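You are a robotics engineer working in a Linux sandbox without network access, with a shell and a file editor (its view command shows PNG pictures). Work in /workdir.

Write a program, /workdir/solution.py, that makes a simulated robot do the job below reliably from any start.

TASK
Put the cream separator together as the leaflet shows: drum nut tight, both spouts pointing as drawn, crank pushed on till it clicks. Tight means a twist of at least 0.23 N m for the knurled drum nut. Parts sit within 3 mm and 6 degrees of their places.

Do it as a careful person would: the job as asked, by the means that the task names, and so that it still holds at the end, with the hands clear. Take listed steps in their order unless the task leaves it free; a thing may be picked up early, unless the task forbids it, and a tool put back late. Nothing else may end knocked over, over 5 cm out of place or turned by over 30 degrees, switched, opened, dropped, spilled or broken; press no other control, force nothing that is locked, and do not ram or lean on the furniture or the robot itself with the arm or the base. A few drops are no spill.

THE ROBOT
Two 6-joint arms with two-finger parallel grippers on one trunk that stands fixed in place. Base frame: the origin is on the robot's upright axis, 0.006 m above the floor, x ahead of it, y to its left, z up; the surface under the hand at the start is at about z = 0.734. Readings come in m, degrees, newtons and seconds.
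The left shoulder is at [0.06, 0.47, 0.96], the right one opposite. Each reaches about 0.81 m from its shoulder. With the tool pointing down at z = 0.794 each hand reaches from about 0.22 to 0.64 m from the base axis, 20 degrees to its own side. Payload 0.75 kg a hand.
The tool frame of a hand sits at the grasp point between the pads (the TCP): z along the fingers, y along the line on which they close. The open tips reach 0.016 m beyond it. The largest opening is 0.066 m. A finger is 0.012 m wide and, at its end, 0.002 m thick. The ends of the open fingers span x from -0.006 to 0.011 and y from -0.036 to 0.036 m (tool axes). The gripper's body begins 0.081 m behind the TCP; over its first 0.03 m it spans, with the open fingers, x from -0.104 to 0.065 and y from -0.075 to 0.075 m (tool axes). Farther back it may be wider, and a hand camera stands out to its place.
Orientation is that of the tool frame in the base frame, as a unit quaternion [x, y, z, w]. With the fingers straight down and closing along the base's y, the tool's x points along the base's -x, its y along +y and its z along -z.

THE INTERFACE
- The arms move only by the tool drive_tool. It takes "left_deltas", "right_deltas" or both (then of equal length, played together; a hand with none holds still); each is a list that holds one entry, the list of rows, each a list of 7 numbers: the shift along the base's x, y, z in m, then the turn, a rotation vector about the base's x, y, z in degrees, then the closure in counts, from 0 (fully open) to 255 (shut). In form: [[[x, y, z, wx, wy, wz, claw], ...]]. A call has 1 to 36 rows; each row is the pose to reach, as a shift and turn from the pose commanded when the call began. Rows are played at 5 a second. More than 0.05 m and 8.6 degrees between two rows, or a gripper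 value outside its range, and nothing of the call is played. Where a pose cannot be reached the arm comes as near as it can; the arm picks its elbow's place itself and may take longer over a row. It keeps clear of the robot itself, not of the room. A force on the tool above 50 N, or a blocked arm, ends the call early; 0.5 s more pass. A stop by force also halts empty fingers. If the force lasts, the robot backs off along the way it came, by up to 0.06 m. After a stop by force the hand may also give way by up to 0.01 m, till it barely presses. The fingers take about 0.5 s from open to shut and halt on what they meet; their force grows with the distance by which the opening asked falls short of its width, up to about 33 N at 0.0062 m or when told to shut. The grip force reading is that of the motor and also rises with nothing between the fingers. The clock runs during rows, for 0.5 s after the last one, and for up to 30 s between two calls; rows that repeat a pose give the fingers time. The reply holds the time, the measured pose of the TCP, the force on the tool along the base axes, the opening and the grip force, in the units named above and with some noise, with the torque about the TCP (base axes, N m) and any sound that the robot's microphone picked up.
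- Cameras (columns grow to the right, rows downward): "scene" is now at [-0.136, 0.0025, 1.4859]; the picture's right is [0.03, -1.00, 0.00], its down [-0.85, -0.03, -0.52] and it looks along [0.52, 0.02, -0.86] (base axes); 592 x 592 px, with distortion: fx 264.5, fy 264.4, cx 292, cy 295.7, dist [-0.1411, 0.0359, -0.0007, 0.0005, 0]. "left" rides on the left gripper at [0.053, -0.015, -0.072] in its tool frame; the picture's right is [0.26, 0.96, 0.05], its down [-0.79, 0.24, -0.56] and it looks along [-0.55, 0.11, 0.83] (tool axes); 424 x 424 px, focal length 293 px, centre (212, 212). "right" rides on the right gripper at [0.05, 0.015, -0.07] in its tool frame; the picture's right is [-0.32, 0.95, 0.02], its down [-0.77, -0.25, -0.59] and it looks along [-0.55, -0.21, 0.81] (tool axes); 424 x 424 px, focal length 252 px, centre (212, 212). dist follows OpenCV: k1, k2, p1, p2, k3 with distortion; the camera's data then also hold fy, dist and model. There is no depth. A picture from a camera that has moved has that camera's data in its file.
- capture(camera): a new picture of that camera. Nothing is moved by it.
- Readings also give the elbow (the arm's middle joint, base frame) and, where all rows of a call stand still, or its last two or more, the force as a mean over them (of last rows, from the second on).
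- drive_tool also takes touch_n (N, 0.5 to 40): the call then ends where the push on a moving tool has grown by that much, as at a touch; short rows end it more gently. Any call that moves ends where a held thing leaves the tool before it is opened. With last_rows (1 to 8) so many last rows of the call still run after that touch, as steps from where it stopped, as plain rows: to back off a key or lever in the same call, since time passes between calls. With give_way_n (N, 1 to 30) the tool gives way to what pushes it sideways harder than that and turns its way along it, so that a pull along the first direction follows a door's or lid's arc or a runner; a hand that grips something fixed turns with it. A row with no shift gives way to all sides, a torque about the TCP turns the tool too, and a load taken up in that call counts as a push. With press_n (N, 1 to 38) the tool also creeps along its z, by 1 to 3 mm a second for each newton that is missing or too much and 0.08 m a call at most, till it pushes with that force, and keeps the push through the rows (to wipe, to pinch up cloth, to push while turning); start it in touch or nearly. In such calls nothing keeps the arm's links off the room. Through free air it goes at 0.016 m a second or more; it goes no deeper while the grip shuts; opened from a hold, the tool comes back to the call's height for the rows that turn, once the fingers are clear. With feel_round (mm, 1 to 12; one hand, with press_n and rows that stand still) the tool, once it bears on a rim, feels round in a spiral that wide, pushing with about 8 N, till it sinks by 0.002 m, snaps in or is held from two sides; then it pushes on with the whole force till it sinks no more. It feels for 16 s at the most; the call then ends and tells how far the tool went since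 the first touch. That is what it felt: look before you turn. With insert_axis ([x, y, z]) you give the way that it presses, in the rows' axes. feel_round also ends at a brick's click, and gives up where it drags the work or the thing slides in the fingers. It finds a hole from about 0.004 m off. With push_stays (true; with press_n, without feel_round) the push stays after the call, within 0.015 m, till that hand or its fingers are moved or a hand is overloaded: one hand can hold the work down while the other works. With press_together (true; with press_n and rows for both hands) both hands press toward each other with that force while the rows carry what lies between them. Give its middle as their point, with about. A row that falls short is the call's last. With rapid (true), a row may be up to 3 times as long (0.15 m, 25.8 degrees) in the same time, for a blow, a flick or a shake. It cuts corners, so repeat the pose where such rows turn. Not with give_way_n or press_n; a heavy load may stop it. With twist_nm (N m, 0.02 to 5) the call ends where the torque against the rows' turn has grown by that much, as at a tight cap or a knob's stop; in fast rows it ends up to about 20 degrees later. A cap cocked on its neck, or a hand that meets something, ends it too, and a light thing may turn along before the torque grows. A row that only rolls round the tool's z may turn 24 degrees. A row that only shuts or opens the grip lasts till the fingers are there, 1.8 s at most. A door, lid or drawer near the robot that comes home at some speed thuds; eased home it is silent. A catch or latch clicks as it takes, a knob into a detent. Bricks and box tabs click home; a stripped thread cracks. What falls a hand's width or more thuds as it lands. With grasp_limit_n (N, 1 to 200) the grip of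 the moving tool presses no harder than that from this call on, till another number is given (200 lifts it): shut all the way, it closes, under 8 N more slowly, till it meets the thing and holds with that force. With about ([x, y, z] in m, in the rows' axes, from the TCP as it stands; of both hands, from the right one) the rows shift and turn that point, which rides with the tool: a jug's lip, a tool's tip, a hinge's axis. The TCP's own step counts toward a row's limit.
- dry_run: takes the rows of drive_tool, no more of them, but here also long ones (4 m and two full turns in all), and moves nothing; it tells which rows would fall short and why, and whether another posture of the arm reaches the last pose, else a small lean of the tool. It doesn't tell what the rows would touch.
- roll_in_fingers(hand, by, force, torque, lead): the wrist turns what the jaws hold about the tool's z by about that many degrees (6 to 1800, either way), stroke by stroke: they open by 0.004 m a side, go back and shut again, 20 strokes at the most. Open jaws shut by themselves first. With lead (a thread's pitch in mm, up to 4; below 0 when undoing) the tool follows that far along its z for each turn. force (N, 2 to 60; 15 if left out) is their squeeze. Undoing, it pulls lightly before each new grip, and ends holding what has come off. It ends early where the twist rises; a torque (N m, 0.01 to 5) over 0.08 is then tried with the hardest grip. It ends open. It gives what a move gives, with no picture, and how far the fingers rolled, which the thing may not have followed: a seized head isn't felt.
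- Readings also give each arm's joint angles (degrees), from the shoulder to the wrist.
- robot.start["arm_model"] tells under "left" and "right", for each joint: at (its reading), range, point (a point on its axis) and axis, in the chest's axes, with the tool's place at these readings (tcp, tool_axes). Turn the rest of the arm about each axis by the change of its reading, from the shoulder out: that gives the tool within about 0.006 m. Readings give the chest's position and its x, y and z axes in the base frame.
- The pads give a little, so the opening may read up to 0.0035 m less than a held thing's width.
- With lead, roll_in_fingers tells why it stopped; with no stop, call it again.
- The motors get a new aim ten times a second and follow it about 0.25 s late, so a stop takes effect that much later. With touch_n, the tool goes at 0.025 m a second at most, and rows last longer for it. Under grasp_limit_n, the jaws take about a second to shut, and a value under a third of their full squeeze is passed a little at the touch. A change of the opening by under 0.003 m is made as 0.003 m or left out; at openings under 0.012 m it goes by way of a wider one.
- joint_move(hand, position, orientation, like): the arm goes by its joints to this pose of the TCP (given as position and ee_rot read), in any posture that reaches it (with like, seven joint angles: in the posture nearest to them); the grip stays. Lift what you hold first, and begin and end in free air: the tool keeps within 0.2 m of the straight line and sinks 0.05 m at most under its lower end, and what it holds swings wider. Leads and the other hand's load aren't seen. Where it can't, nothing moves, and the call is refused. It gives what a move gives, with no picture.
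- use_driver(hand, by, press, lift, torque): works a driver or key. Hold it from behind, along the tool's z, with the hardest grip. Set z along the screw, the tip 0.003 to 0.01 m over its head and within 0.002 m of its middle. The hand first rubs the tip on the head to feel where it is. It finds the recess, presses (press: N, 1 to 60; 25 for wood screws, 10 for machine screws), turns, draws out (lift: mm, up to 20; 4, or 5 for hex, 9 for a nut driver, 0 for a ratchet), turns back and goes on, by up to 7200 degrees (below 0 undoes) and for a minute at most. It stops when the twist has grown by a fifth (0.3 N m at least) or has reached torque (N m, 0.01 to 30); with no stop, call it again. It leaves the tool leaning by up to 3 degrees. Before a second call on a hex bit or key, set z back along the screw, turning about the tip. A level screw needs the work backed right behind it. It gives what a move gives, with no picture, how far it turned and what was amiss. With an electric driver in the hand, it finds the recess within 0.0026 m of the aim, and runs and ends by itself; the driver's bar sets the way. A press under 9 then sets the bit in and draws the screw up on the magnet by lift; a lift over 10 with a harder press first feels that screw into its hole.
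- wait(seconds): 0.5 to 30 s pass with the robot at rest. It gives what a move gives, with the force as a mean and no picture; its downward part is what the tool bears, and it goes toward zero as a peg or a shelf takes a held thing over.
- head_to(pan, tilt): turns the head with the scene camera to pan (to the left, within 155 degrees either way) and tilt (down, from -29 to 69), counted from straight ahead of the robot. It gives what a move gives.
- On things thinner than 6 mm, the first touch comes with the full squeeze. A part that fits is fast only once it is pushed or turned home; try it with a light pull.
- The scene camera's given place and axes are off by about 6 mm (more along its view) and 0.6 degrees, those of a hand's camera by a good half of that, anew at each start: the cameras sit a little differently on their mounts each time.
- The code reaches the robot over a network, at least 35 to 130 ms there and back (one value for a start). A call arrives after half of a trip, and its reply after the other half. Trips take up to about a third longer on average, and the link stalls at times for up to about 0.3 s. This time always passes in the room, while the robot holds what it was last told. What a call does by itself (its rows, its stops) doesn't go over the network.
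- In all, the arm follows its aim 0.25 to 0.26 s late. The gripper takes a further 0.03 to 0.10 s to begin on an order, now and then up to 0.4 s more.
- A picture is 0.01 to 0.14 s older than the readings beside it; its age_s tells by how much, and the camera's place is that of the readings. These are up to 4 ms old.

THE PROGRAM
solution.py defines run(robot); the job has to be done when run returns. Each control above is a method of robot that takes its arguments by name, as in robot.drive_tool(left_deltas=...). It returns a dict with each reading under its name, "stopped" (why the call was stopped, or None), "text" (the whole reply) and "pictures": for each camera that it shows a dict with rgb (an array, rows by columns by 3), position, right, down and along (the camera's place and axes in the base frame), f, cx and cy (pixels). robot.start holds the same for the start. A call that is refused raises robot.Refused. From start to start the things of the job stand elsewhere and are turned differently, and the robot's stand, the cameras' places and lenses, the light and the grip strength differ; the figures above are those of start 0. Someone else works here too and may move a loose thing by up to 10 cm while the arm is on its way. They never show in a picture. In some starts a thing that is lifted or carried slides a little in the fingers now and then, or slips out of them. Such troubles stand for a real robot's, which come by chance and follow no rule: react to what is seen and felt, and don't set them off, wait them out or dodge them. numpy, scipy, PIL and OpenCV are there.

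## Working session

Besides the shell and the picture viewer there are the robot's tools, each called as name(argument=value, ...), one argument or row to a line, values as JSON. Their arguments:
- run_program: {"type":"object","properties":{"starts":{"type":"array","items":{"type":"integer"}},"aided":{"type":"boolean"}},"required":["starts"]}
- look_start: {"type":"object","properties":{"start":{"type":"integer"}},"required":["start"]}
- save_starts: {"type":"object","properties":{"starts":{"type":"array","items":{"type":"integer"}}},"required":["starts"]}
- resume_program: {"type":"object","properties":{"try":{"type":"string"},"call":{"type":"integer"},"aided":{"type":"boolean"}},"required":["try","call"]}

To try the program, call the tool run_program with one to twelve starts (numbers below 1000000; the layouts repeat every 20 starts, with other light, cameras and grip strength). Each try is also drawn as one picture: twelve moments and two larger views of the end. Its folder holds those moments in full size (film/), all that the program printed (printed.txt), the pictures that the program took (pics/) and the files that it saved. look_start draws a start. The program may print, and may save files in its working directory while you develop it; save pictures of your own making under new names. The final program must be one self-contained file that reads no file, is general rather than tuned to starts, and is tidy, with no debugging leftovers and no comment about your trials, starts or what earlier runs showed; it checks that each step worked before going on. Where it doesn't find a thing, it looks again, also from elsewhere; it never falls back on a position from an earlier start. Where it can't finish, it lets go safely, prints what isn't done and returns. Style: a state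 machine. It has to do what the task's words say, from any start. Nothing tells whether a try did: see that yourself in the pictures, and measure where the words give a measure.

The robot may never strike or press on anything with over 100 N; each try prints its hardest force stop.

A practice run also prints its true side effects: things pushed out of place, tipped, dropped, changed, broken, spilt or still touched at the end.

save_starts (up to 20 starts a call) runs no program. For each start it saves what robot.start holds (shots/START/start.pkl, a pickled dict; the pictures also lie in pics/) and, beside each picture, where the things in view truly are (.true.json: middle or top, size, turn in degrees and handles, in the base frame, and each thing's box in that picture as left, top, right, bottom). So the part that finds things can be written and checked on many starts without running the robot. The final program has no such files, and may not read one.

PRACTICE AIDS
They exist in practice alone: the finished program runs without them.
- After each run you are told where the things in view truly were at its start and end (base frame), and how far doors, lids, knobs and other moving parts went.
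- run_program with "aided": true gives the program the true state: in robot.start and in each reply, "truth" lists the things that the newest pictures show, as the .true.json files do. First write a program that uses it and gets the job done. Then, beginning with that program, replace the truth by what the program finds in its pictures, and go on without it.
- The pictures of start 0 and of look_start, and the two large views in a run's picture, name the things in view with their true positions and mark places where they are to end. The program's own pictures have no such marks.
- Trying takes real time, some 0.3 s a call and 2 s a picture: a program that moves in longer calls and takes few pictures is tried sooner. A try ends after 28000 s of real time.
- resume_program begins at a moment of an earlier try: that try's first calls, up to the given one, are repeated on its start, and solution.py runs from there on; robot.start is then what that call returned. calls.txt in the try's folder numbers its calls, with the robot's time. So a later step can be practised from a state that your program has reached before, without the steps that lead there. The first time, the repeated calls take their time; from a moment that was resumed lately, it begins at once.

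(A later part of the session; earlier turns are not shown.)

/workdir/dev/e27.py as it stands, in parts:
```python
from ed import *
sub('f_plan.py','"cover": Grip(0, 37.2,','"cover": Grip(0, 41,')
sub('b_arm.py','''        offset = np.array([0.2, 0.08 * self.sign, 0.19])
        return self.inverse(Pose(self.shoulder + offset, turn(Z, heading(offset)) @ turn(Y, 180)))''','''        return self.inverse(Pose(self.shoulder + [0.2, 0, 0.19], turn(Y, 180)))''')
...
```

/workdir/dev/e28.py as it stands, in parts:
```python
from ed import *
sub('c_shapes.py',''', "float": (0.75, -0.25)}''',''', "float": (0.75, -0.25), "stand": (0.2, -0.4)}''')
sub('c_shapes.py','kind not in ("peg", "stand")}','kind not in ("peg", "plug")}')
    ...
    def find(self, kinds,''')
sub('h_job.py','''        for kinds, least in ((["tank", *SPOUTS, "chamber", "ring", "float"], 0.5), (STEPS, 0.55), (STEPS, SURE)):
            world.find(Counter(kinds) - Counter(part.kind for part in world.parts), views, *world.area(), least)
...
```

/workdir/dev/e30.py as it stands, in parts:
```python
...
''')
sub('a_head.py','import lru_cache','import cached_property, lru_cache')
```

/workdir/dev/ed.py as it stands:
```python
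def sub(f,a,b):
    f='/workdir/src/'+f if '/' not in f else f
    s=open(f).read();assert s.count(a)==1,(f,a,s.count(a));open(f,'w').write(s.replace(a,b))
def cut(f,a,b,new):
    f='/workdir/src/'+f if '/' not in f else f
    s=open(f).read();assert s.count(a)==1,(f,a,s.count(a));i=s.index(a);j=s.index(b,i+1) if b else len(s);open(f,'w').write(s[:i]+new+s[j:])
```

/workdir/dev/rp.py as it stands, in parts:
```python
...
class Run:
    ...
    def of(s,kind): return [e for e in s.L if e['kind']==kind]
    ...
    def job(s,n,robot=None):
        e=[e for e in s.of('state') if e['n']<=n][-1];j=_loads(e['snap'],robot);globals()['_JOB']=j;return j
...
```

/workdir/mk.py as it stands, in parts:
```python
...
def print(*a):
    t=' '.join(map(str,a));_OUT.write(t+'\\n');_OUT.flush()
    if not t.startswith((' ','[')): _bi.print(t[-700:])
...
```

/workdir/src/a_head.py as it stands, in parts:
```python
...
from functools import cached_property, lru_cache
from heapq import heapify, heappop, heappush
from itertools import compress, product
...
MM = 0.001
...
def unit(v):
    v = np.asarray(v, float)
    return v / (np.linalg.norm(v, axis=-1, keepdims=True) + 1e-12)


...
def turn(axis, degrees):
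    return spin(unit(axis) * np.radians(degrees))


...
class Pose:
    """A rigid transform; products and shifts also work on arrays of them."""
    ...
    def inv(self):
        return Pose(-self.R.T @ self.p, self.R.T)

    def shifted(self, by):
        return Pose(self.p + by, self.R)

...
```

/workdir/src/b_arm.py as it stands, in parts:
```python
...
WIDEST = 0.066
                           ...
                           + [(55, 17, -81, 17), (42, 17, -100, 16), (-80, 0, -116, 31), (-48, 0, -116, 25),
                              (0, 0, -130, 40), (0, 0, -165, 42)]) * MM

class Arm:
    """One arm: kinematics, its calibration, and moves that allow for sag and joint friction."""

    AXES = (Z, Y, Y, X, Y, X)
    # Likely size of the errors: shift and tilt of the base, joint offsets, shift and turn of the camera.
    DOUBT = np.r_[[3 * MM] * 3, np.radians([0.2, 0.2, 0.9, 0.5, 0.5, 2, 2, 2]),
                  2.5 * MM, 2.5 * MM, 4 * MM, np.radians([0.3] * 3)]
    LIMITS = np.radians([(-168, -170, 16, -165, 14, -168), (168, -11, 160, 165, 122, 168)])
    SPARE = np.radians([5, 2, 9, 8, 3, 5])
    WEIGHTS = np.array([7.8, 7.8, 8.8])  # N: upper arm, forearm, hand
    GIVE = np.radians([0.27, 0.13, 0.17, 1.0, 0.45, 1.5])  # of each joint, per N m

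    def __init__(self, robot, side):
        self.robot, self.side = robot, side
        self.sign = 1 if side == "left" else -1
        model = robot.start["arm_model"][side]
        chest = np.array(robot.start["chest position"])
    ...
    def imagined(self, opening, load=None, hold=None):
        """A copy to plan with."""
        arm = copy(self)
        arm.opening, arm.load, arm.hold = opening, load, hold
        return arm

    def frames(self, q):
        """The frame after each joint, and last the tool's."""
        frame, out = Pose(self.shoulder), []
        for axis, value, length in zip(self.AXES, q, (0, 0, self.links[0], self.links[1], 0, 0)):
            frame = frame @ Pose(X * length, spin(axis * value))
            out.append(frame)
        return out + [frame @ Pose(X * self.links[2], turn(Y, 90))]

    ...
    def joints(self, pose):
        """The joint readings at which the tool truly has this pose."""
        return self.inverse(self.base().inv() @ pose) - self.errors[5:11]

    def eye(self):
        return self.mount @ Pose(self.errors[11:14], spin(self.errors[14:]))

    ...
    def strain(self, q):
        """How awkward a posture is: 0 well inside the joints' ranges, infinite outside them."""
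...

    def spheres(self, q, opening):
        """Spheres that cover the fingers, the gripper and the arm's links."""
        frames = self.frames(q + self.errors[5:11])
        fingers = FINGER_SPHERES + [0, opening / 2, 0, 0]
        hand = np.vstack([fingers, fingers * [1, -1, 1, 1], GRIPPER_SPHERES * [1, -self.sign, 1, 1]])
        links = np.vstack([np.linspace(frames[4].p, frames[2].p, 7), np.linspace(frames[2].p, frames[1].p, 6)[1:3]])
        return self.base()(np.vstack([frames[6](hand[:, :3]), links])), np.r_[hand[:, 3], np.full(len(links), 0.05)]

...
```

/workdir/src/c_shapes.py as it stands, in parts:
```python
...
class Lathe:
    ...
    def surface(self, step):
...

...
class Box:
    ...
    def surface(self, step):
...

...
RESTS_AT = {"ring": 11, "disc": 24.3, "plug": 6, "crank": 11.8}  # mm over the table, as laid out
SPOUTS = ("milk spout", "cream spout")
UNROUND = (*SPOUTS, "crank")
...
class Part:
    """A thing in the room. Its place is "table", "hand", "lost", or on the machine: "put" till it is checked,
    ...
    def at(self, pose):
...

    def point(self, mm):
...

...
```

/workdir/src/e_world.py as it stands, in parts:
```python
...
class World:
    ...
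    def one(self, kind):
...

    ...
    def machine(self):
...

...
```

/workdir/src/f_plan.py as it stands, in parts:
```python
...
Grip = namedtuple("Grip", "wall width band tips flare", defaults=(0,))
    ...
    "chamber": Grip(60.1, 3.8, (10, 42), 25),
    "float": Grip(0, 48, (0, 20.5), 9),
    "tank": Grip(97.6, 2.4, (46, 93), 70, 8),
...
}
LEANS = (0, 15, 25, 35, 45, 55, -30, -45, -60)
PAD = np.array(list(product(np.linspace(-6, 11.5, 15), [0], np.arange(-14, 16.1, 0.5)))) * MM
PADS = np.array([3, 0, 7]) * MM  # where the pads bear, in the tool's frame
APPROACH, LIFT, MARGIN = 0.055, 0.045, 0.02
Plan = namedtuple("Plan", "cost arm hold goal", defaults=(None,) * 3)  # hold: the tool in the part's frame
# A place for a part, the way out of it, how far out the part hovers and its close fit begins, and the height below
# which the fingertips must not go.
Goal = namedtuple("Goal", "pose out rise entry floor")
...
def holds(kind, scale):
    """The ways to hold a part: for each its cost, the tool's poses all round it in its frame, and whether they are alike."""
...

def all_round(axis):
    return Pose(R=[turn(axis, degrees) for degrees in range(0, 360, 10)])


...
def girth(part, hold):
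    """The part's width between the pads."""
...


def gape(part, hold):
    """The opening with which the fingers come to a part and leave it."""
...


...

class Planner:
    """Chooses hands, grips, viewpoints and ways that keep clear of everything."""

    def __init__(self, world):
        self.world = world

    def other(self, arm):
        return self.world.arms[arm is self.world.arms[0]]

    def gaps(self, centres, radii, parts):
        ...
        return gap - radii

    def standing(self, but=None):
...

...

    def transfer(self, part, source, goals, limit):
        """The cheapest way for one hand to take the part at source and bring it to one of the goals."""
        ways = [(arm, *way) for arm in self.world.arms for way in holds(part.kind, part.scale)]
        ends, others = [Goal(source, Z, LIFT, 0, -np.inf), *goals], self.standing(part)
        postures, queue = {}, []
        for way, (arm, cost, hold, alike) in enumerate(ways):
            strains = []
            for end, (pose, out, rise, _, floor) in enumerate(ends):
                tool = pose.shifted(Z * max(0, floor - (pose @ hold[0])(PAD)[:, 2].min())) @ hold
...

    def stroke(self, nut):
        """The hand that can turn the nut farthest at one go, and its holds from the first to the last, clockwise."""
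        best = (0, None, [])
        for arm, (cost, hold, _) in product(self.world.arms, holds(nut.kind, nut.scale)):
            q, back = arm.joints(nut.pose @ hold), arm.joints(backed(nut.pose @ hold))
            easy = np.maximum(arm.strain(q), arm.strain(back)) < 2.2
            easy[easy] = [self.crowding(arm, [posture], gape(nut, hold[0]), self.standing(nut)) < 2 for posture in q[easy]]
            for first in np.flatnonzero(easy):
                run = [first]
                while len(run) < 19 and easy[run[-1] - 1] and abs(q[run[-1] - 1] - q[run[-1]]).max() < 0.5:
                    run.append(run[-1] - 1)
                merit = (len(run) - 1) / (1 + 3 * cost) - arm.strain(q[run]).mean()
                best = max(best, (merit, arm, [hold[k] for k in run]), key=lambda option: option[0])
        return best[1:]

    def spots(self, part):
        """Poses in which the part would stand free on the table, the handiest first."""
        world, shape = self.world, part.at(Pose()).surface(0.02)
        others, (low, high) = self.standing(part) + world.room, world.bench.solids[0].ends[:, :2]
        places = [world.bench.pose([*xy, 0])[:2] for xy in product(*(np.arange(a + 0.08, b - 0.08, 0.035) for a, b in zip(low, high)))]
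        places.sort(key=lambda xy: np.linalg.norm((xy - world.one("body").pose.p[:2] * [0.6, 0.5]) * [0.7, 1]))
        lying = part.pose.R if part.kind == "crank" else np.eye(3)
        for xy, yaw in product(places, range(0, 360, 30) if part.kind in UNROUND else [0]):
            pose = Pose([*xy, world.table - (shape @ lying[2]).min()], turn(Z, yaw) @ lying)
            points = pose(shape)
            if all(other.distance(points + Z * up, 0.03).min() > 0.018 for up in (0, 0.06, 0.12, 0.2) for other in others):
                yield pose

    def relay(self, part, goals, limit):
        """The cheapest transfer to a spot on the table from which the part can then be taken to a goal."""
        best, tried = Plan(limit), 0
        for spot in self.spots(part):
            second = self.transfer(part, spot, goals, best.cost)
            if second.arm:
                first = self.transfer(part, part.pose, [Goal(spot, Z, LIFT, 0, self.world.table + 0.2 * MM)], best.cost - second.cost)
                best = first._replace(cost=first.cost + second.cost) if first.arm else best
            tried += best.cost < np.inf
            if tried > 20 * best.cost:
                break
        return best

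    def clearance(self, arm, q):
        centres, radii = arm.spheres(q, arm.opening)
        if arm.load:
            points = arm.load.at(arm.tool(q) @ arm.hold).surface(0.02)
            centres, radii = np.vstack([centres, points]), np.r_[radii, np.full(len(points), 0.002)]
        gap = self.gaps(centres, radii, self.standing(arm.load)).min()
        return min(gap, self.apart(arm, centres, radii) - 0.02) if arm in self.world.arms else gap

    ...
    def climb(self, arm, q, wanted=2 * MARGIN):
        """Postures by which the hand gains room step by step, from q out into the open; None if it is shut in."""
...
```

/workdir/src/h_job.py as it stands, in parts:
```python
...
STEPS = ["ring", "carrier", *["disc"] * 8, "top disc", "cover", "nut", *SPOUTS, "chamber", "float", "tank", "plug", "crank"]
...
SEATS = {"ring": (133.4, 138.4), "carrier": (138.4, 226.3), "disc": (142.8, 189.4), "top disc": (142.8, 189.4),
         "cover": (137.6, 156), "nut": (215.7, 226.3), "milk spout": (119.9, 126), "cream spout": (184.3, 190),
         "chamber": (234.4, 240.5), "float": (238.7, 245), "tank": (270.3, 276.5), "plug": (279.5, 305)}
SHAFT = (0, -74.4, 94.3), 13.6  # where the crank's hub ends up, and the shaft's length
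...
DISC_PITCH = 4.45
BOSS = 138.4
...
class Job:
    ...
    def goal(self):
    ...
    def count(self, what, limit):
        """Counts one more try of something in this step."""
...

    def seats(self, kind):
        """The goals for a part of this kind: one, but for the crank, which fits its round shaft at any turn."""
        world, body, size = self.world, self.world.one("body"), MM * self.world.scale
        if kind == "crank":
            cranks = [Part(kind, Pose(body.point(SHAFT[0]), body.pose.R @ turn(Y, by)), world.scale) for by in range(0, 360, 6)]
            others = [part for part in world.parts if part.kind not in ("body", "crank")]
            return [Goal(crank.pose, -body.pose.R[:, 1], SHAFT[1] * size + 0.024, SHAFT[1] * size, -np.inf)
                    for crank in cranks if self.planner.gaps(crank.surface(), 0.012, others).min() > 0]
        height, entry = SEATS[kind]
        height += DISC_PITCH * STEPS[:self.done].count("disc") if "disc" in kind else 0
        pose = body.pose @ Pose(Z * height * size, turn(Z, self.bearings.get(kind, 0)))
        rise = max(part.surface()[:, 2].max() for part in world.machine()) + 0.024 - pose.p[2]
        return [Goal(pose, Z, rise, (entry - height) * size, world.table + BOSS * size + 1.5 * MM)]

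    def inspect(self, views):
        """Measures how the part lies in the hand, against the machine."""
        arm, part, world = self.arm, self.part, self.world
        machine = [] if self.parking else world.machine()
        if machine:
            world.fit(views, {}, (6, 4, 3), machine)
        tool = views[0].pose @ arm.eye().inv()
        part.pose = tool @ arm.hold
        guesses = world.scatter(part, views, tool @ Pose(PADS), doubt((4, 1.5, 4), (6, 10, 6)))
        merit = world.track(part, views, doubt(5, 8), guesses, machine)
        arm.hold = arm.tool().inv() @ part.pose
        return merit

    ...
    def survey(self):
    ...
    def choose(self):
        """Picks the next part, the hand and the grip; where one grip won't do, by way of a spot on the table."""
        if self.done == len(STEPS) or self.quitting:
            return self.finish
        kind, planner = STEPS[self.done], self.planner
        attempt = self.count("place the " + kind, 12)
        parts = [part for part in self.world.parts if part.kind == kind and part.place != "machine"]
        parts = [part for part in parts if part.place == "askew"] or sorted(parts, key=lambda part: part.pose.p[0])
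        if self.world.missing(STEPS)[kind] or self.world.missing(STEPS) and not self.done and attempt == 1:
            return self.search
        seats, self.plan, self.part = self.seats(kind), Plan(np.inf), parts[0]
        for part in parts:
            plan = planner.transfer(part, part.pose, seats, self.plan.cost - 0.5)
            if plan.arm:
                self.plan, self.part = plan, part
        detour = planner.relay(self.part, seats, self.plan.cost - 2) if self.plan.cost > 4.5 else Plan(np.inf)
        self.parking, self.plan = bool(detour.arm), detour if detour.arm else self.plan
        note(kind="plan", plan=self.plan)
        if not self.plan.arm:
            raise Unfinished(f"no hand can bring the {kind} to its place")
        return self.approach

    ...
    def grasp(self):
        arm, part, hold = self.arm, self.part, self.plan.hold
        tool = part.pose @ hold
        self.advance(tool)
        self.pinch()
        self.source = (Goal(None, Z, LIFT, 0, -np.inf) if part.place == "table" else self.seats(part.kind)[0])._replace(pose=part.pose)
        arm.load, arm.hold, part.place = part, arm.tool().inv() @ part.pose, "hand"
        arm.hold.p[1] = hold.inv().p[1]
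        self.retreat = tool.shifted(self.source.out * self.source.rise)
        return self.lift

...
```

View /workdir/tmp/a.png

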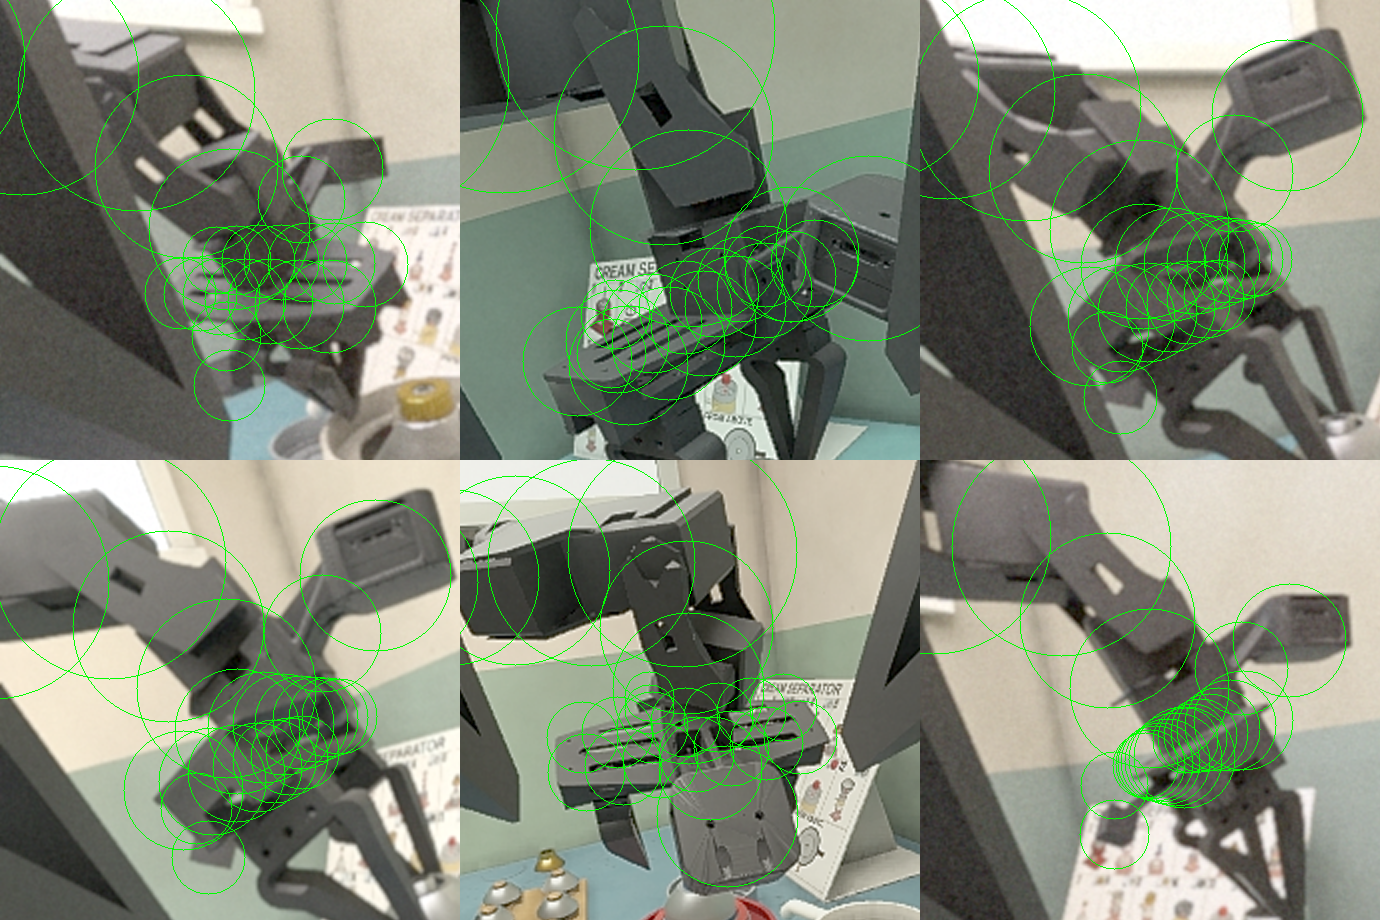

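```bash
cd /workdir/dev && cp -r ../src ../old/src28 && cat > e31.py <<'E'
from ed import *
sub('a_head.py','from heapq import heapify, heappop, heappush','from heapq import merge')
sub('b_arm.py','(0, 0, -130, 40), (0, 0, -165, 42)]','(0, 0, -125, 36), (0, 0, -150, 40), (0, 0, -175, 36)]')
sub('b_arm.py','np.linspace(frames[4].p, frames[2].p, 7)','np.linspace(frames[4].p, frames[2].p, 10)')
sub('b_arm.py','np.full(len(links), 0.05)','np.full(len(links), 0.042)')
sub('b_arm.py','(168, -11, 160,','(168, -10, 160,')
sub('b_arm.py','np.radians([5, 2, 9, 8, 3, 5])','np.radians([5, 1.2, 9, 8, 3, 5])')
sub('f_plan.py','LEANS = (0, 15, 25, 35, 45, 55, -30, -45, -60)','LEANS = (0, 15, 25, 35, 42, 49, 55, 61, 68, -30, -45, -60)')
sub('f_plan.py','"float": Grip(0, 48, (0, 20.5), 9)','"float": Grip(0, 48, (0, 20.5), 10.5)')
cut('f_plan.py','Plan = namedtuple(','# A place for a part','''# hold: the tool in the part's frame; side: the direction from which the hand comes to the part.
Plan = namedtuple("Plan", "cost arm hold goal side", defaults=(None,) * 4)
''')
sub('f_plan.py','''def all_round(axis):
    return Pose(R=[turn(axis, degrees) for degrees in range(0, 360, 10)])''','''def all_round(axis):
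    return Pose(R=[turn(axis, degrees) for degrees in range(0, 360, NOTCH)])''')
sub('f_plan.py','APPROACH, LIFT, MARGIN =','NOTCH = 5  # degrees between neighbouring holds\nAPPROACH, LIFT, MARGIN =')
sub('f_plan.py','''class Planner:
''','''def resting(pose, floor=-np.inf):
    return Goal(pose, Z, LIFT, 0, floor)


class Berth:
    """What it costs one arm to hold a part in one way at some places: a row for each place, a column for each hold.
    An entry begins as a lower bound and is refined when it matters."""

    def __init__(self, planner, part, ends, arm, way):
        self.planner, self.part, self.ends, self.arm = planner, part, ends, arm
        self.base_cost, self.hold, self.alike = way
        self.checks, self.choice = Counter(), {}

    @cached_property
    def tools(self):
        """For each place: the tool at the part, with the part drawn out, and backed off the part in three directions."""
        stations = []
        for pose, out, rise, _, floor in self.ends:
            tool = pose @ self.hold
            tips = tool.p[:, 2] + (tool.R[:, 2] @ PAD.T).min(1)
            low = tool.shifted(np.maximum(0, floor - tips)[:, None] * Z)
            up = Z - tool.R[..., 1] * tool.R[:, 2:, 1]
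            stations.append([low, tool.shifted(out * rise)] + [low.shifted(unit(k * up - tool.axis) * APPROACH) for k in (0, 1, 20)])
        return stations

    @cached_property
    def postures(self):
        return np.array([[self.arm.joints(tool) for tool in tools] for tools in self.tools])

    @cached_property
    def costs(self):
        strains = self.arm.strain(self.postures)
        drops = np.array([tools[0].p[:, 2] - (end.pose @ self.hold).p[:, 2] for tools, end in zip(self.tools, self.ends)])
        return np.maximum(strains[:, :2].max(1), strains[:, 2:].min(1)) + 0.05 * self.postures[:, 0, :, 5] ** 2 + 100 * drops + self.base_cost

    def side(self, end, k):
        return unit(self.tools[end][self.choice[end, k]].p[k] - self.tools[end][0].p[k])

    def refine(self, end, k):
        """Adds, at the first call, the cost of coming near things and, at the second, that of being shut in."""
        planner, arm, part, hold, q = self.planner, self.arm, self.part, self.hold[k], self.postures[end, :, k]
        things = planner.standing(part) + [part.at(self.ends[end].pose)]

        def crowding(postures):
            return planner.crowding(arm, postures, gape(part, hold), things)

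        self.checks[end, k] += 1
        if self.checks[end, k] == 1:
            near, best = crowding(q[:2]), (np.inf, 2)
            for station, penalty in ((2, 0), (3, 0.3), (4, 0.7)):
                if penalty < best[0] and near + arm.strain(q[station]) < np.inf:
                    best = min(best, (penalty + crowding([q[station]]) + crowding([0.6 * q[0] + 0.4 * q[station]]) / 2, station))
            self.costs[end, k] += near + best[0]
            self.choice[end, k] = best[1]
        elif not (planner.climb(arm.imagined(WIDEST), q[self.choice[end, k]])
                  and planner.climb(arm.imagined(girth(part, hold), part, hold.inv()), q[1])):
            self.costs[end, k] = np.inf

    def plans(self, goal):
        """Yields ever closer lower bounds of the cost of bringing the part from here to there, and at last the plan."""
        yield Plan(self.costs.min())
        while True:
            total = goal.costs + (self.costs.min() if self.alike else self.costs)
            end, k = np.unravel_index(total.argmin(), total.shape)
            j = self.costs.argmin() if self.alike else k
            yield Plan(total.min())
            berth, entry = min((self, (0, j)), (goal, (end, k)), key=lambda option: option[0].checks[option[1]])
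            if berth.checks[entry] == 2:
                break
            berth.refine(*entry)
        place = goal.ends[end]
        yield Plan(total.min(), self.arm, self.hold[j], place._replace(pose=place.pose @ self.hold[k] @ self.hold[j].inv()), self.side(0, j))


def transfer(sources, goals, limit=np.inf):
    """The cheapest way for one hand to bring a part from its berths here to its berths there."""
    for plan in merge(*map(Berth.plans, sources, goals), key=lambda plan: plan.cost):
        if plan.cost >= limit:
            return Plan(limit)
        if plan.arm:
            return plan


class Planner:
''')
cut('f_plan.py','    def transfer(self, part,','    def stroke(','''    def berths(self, part, ends):
        return [Berth(self, part, ends, arm, way) for arm in self.world.arms for way in holds(part.kind, part.scale)]

''')
sub('f_plan.py','''            q, back = arm.joints(nut.pose @ hold),''','''            hold = hold[::10 // NOTCH]
            q, back = arm.joints(nut.pose @ hold),''')
cut('f_plan.py','''        lying = part.pose.R if part.kind == "crank"''','            pose = Pose([*xy,','''        lying = {"crank": part.pose.R, "plug": PLUG_LYING}.get(part.kind, np.eye(3))
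        for xy, yaw in product(places, range(0, 360, 30) if part.kind in (*UNROUND, "plug") else [0]):
''')
cut('f_plan.py','    def relay(self','    def clearance(','''    def relay(self, part, sources, goals, limit):
        """The cheapest transfer to a spot on the table from which the part can later be taken to a goal."""
        best, tried = Plan(limit), 0
        least = transfer(sources, sources).cost / 2
        for spot in self.spots(part) if least < limit else ():
            second = transfer(goals[0].planner.berths(part, [resting(spot)]), goals, best.cost - least)
            if second.arm:
                first = transfer(sources, self.berths(part, [resting(spot, self.world.table + 0.2 * MM)]), best.cost - second.cost)
                best = first._replace(cost=first.cost + second.cost) if first.arm else best
            tried += best.cost < np.inf
            if tried > 20 * (best.cost - least):
                break
        return best

''')
sub('c_shapes.py','SPOUTS = (','PLUG_LYING = turn(Y, 85.7)  # on its tip and the edge of its knob\nSPOUTS = (')
# job
cut('h_job.py','    def seats(self, kind):','    def inspect(','''    def seats(self, step, planner):
        """The goals for this step's part: the crank fits its round shaft at any turn, the float may be let go a bit early."""
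        world, kind = planner.world, STEPS[step]
        body, size = world.one("body"), MM * world.scale
        if kind == "crank":
            cranks = [Part(kind, Pose(body.point(SHAFT[0]), body.pose.R @ turn(Y, by)), world.scale) for by in range(0, 360, 6)]
            others = [part for part in world.parts if part.kind not in ("body", "crank")]
            return [Goal(crank.pose, -body.pose.R[:, 1], SHAFT[1] * size + 0.024, SHAFT[1] * size, -np.inf)
                    for crank in cranks if planner.gaps(crank.surface(), 0.012, others).min() > 0]
        height, entry = SEATS[kind]
        height += DISC_PITCH * STEPS[:step].count("disc") if "disc" in kind else 0
        pose = body.pose @ Pose(Z * height * size, turn(Z, self.bearings.get(kind, 0)))
        top = world.table + entry * size if kind == "plug" else max(part.surface()[:, 2].max() for part in world.machine())
        floors = height + np.arange(9, 30, 4) if kind == "float" else [BOSS + 1.5]
        return [Goal(pose, Z, top + 0.024 - pose.p[2], (entry - height) * size, world.table + floor * size) for floor in floors]

    def foresee(self, step):
        """A planner for the room as it will be at this step."""
        planner = Planner(copy(self.world))
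        parts = planner.world.parts = list(self.world.parts)
        for earlier in range(self.done, step):
            loose = [part for part in parts if part.kind == STEPS[earlier] and part.place != "machine"]
            parts.append(Part(STEPS[earlier], self.seats(earlier, planner)[0].pose, self.world.scale))
            parts[-1].place = "machine"
            if loose:
                parts.remove(loose[0])
        return planner

''')
cut('h_job.py','        seats, self.plan, self.part = self.seats(kind)','        self.parking, self.plan = bool(','''        self.plan, self.part = Plan(np.inf), parts[0]
        seats = self.seats(self.done, planner)
        berths = {part: (planner.berths(part, [resting(part.pose)]), planner.berths(part, seats)) for part in parts}
        for part in parts:
            plan = transfer(*berths[part], self.plan.cost - 0.5)
            if plan.arm:
                self.plan, self.part = plan, part
        detour = planner.relay(self.part, *berths[self.part], self.plan.cost - 2) if self.plan.cost > 5 else Plan(np.inf)
''')
sub('h_job.py','(Goal(None, Z, LIFT, 0, -np.inf) if part.place == "table" else self.seats(part.kind)[0])._replace(pose=part.pose)','resting(part.pose) if part.place == "table" else self.seats(self.done, self.planner)[0]._replace(pose=part.pose)')
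E
python e31.py; cat > t27.py <<'E'
"""offline feasibility of the whole job: t27.py RUN:START..."""
from rp import *
for name in sys.argv[1:]:
    R=Run(name);n=[e['n'] for e in R.of('state') if e['state']=='approach']+[58];j=R.job(n[0]);w=j.world
    if not hasattr(w,'room'):
        from t21 import survey
        import io,contextlib
        with contextlib.redirect_stdout(io.StringIO()): j2=survey(name)[1]
        import rp;j=j2;w=j.world
    j.bearings=dict(zip(SPOUTS,(90,180)));out=[];t0=time.process_time()
    for step,kind in enumerate(STEPS):
        if kind=='disc' and step!=9: continue
        ps=[p for p in w.parts if p.kind==kind]
        if not ps: continue
        P=j.foresee(step);p=[p for p in P.world.parts if p.kind==kind and p.place=='table'][0]
        a,b=P.berths(p,[resting(p.pose)]),P.berths(p,j.seats(step,P));plan=transfer(a,b);s='%s %.1f'%(kind[:5],plan.cost)
        if plan.cost>5:
            s+='(src %.1f'%(transfer(a,a).cost/2);r=P.relay(p,a,b,plan.cost-2);s+=' relay %.1f'%r.cost if r.arm else ''
            if not r.arm or r.cost>8:
                for e in (0,13,14,15):
                    if e<step: a=j.foresee(e).berths(p,[resting(p.pose)]);s+=' e%d %.1f'%(e,transfer(a,a).cost/2)
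            s+=')'
        if plan.cost>3: out.append(s)
    print(name,'%.0fs'%(time.process_time()-t0),', '.join(out),flush=True)
E
(timeout 560 python t27.py 028:113 028:116 028:119 028:110 028:117 > ../tmp/1.txt 2>&1 & timeout 560 python t27.py 028:111 028:115 028:100 028:107 028:118 > ../tmp/2.txt 2>&1; wait); cat ../tmp/1.txt ../tmp/2.txt
```

```text
028:111 167s cream inf(src 0.2 relay 0.8), tank inf(src 0.0 relay 0.2), plug 9.9(src 8.8 e0 0.8 e13 2.1 e14 6.8 e15 7.6), crank inf(src 0.1 relay 2.2)
028:115 31s 
```

```bash
cd /workdir && ls && wc -l src/*
```

```text
crop.py
dev
mk.py
mo.py
o.sh
old
pics
runs
shots
show.py
solution.py
src
start0
tmp
tv.py
    95 src/a_head.py
   293 src/b_arm.py
   224 src/c_shapes.py
   241 src/d_view.py
   338 src/e_world.py
   340 src/f_plan.py
   496 src/h_job.py
  2027 total
```

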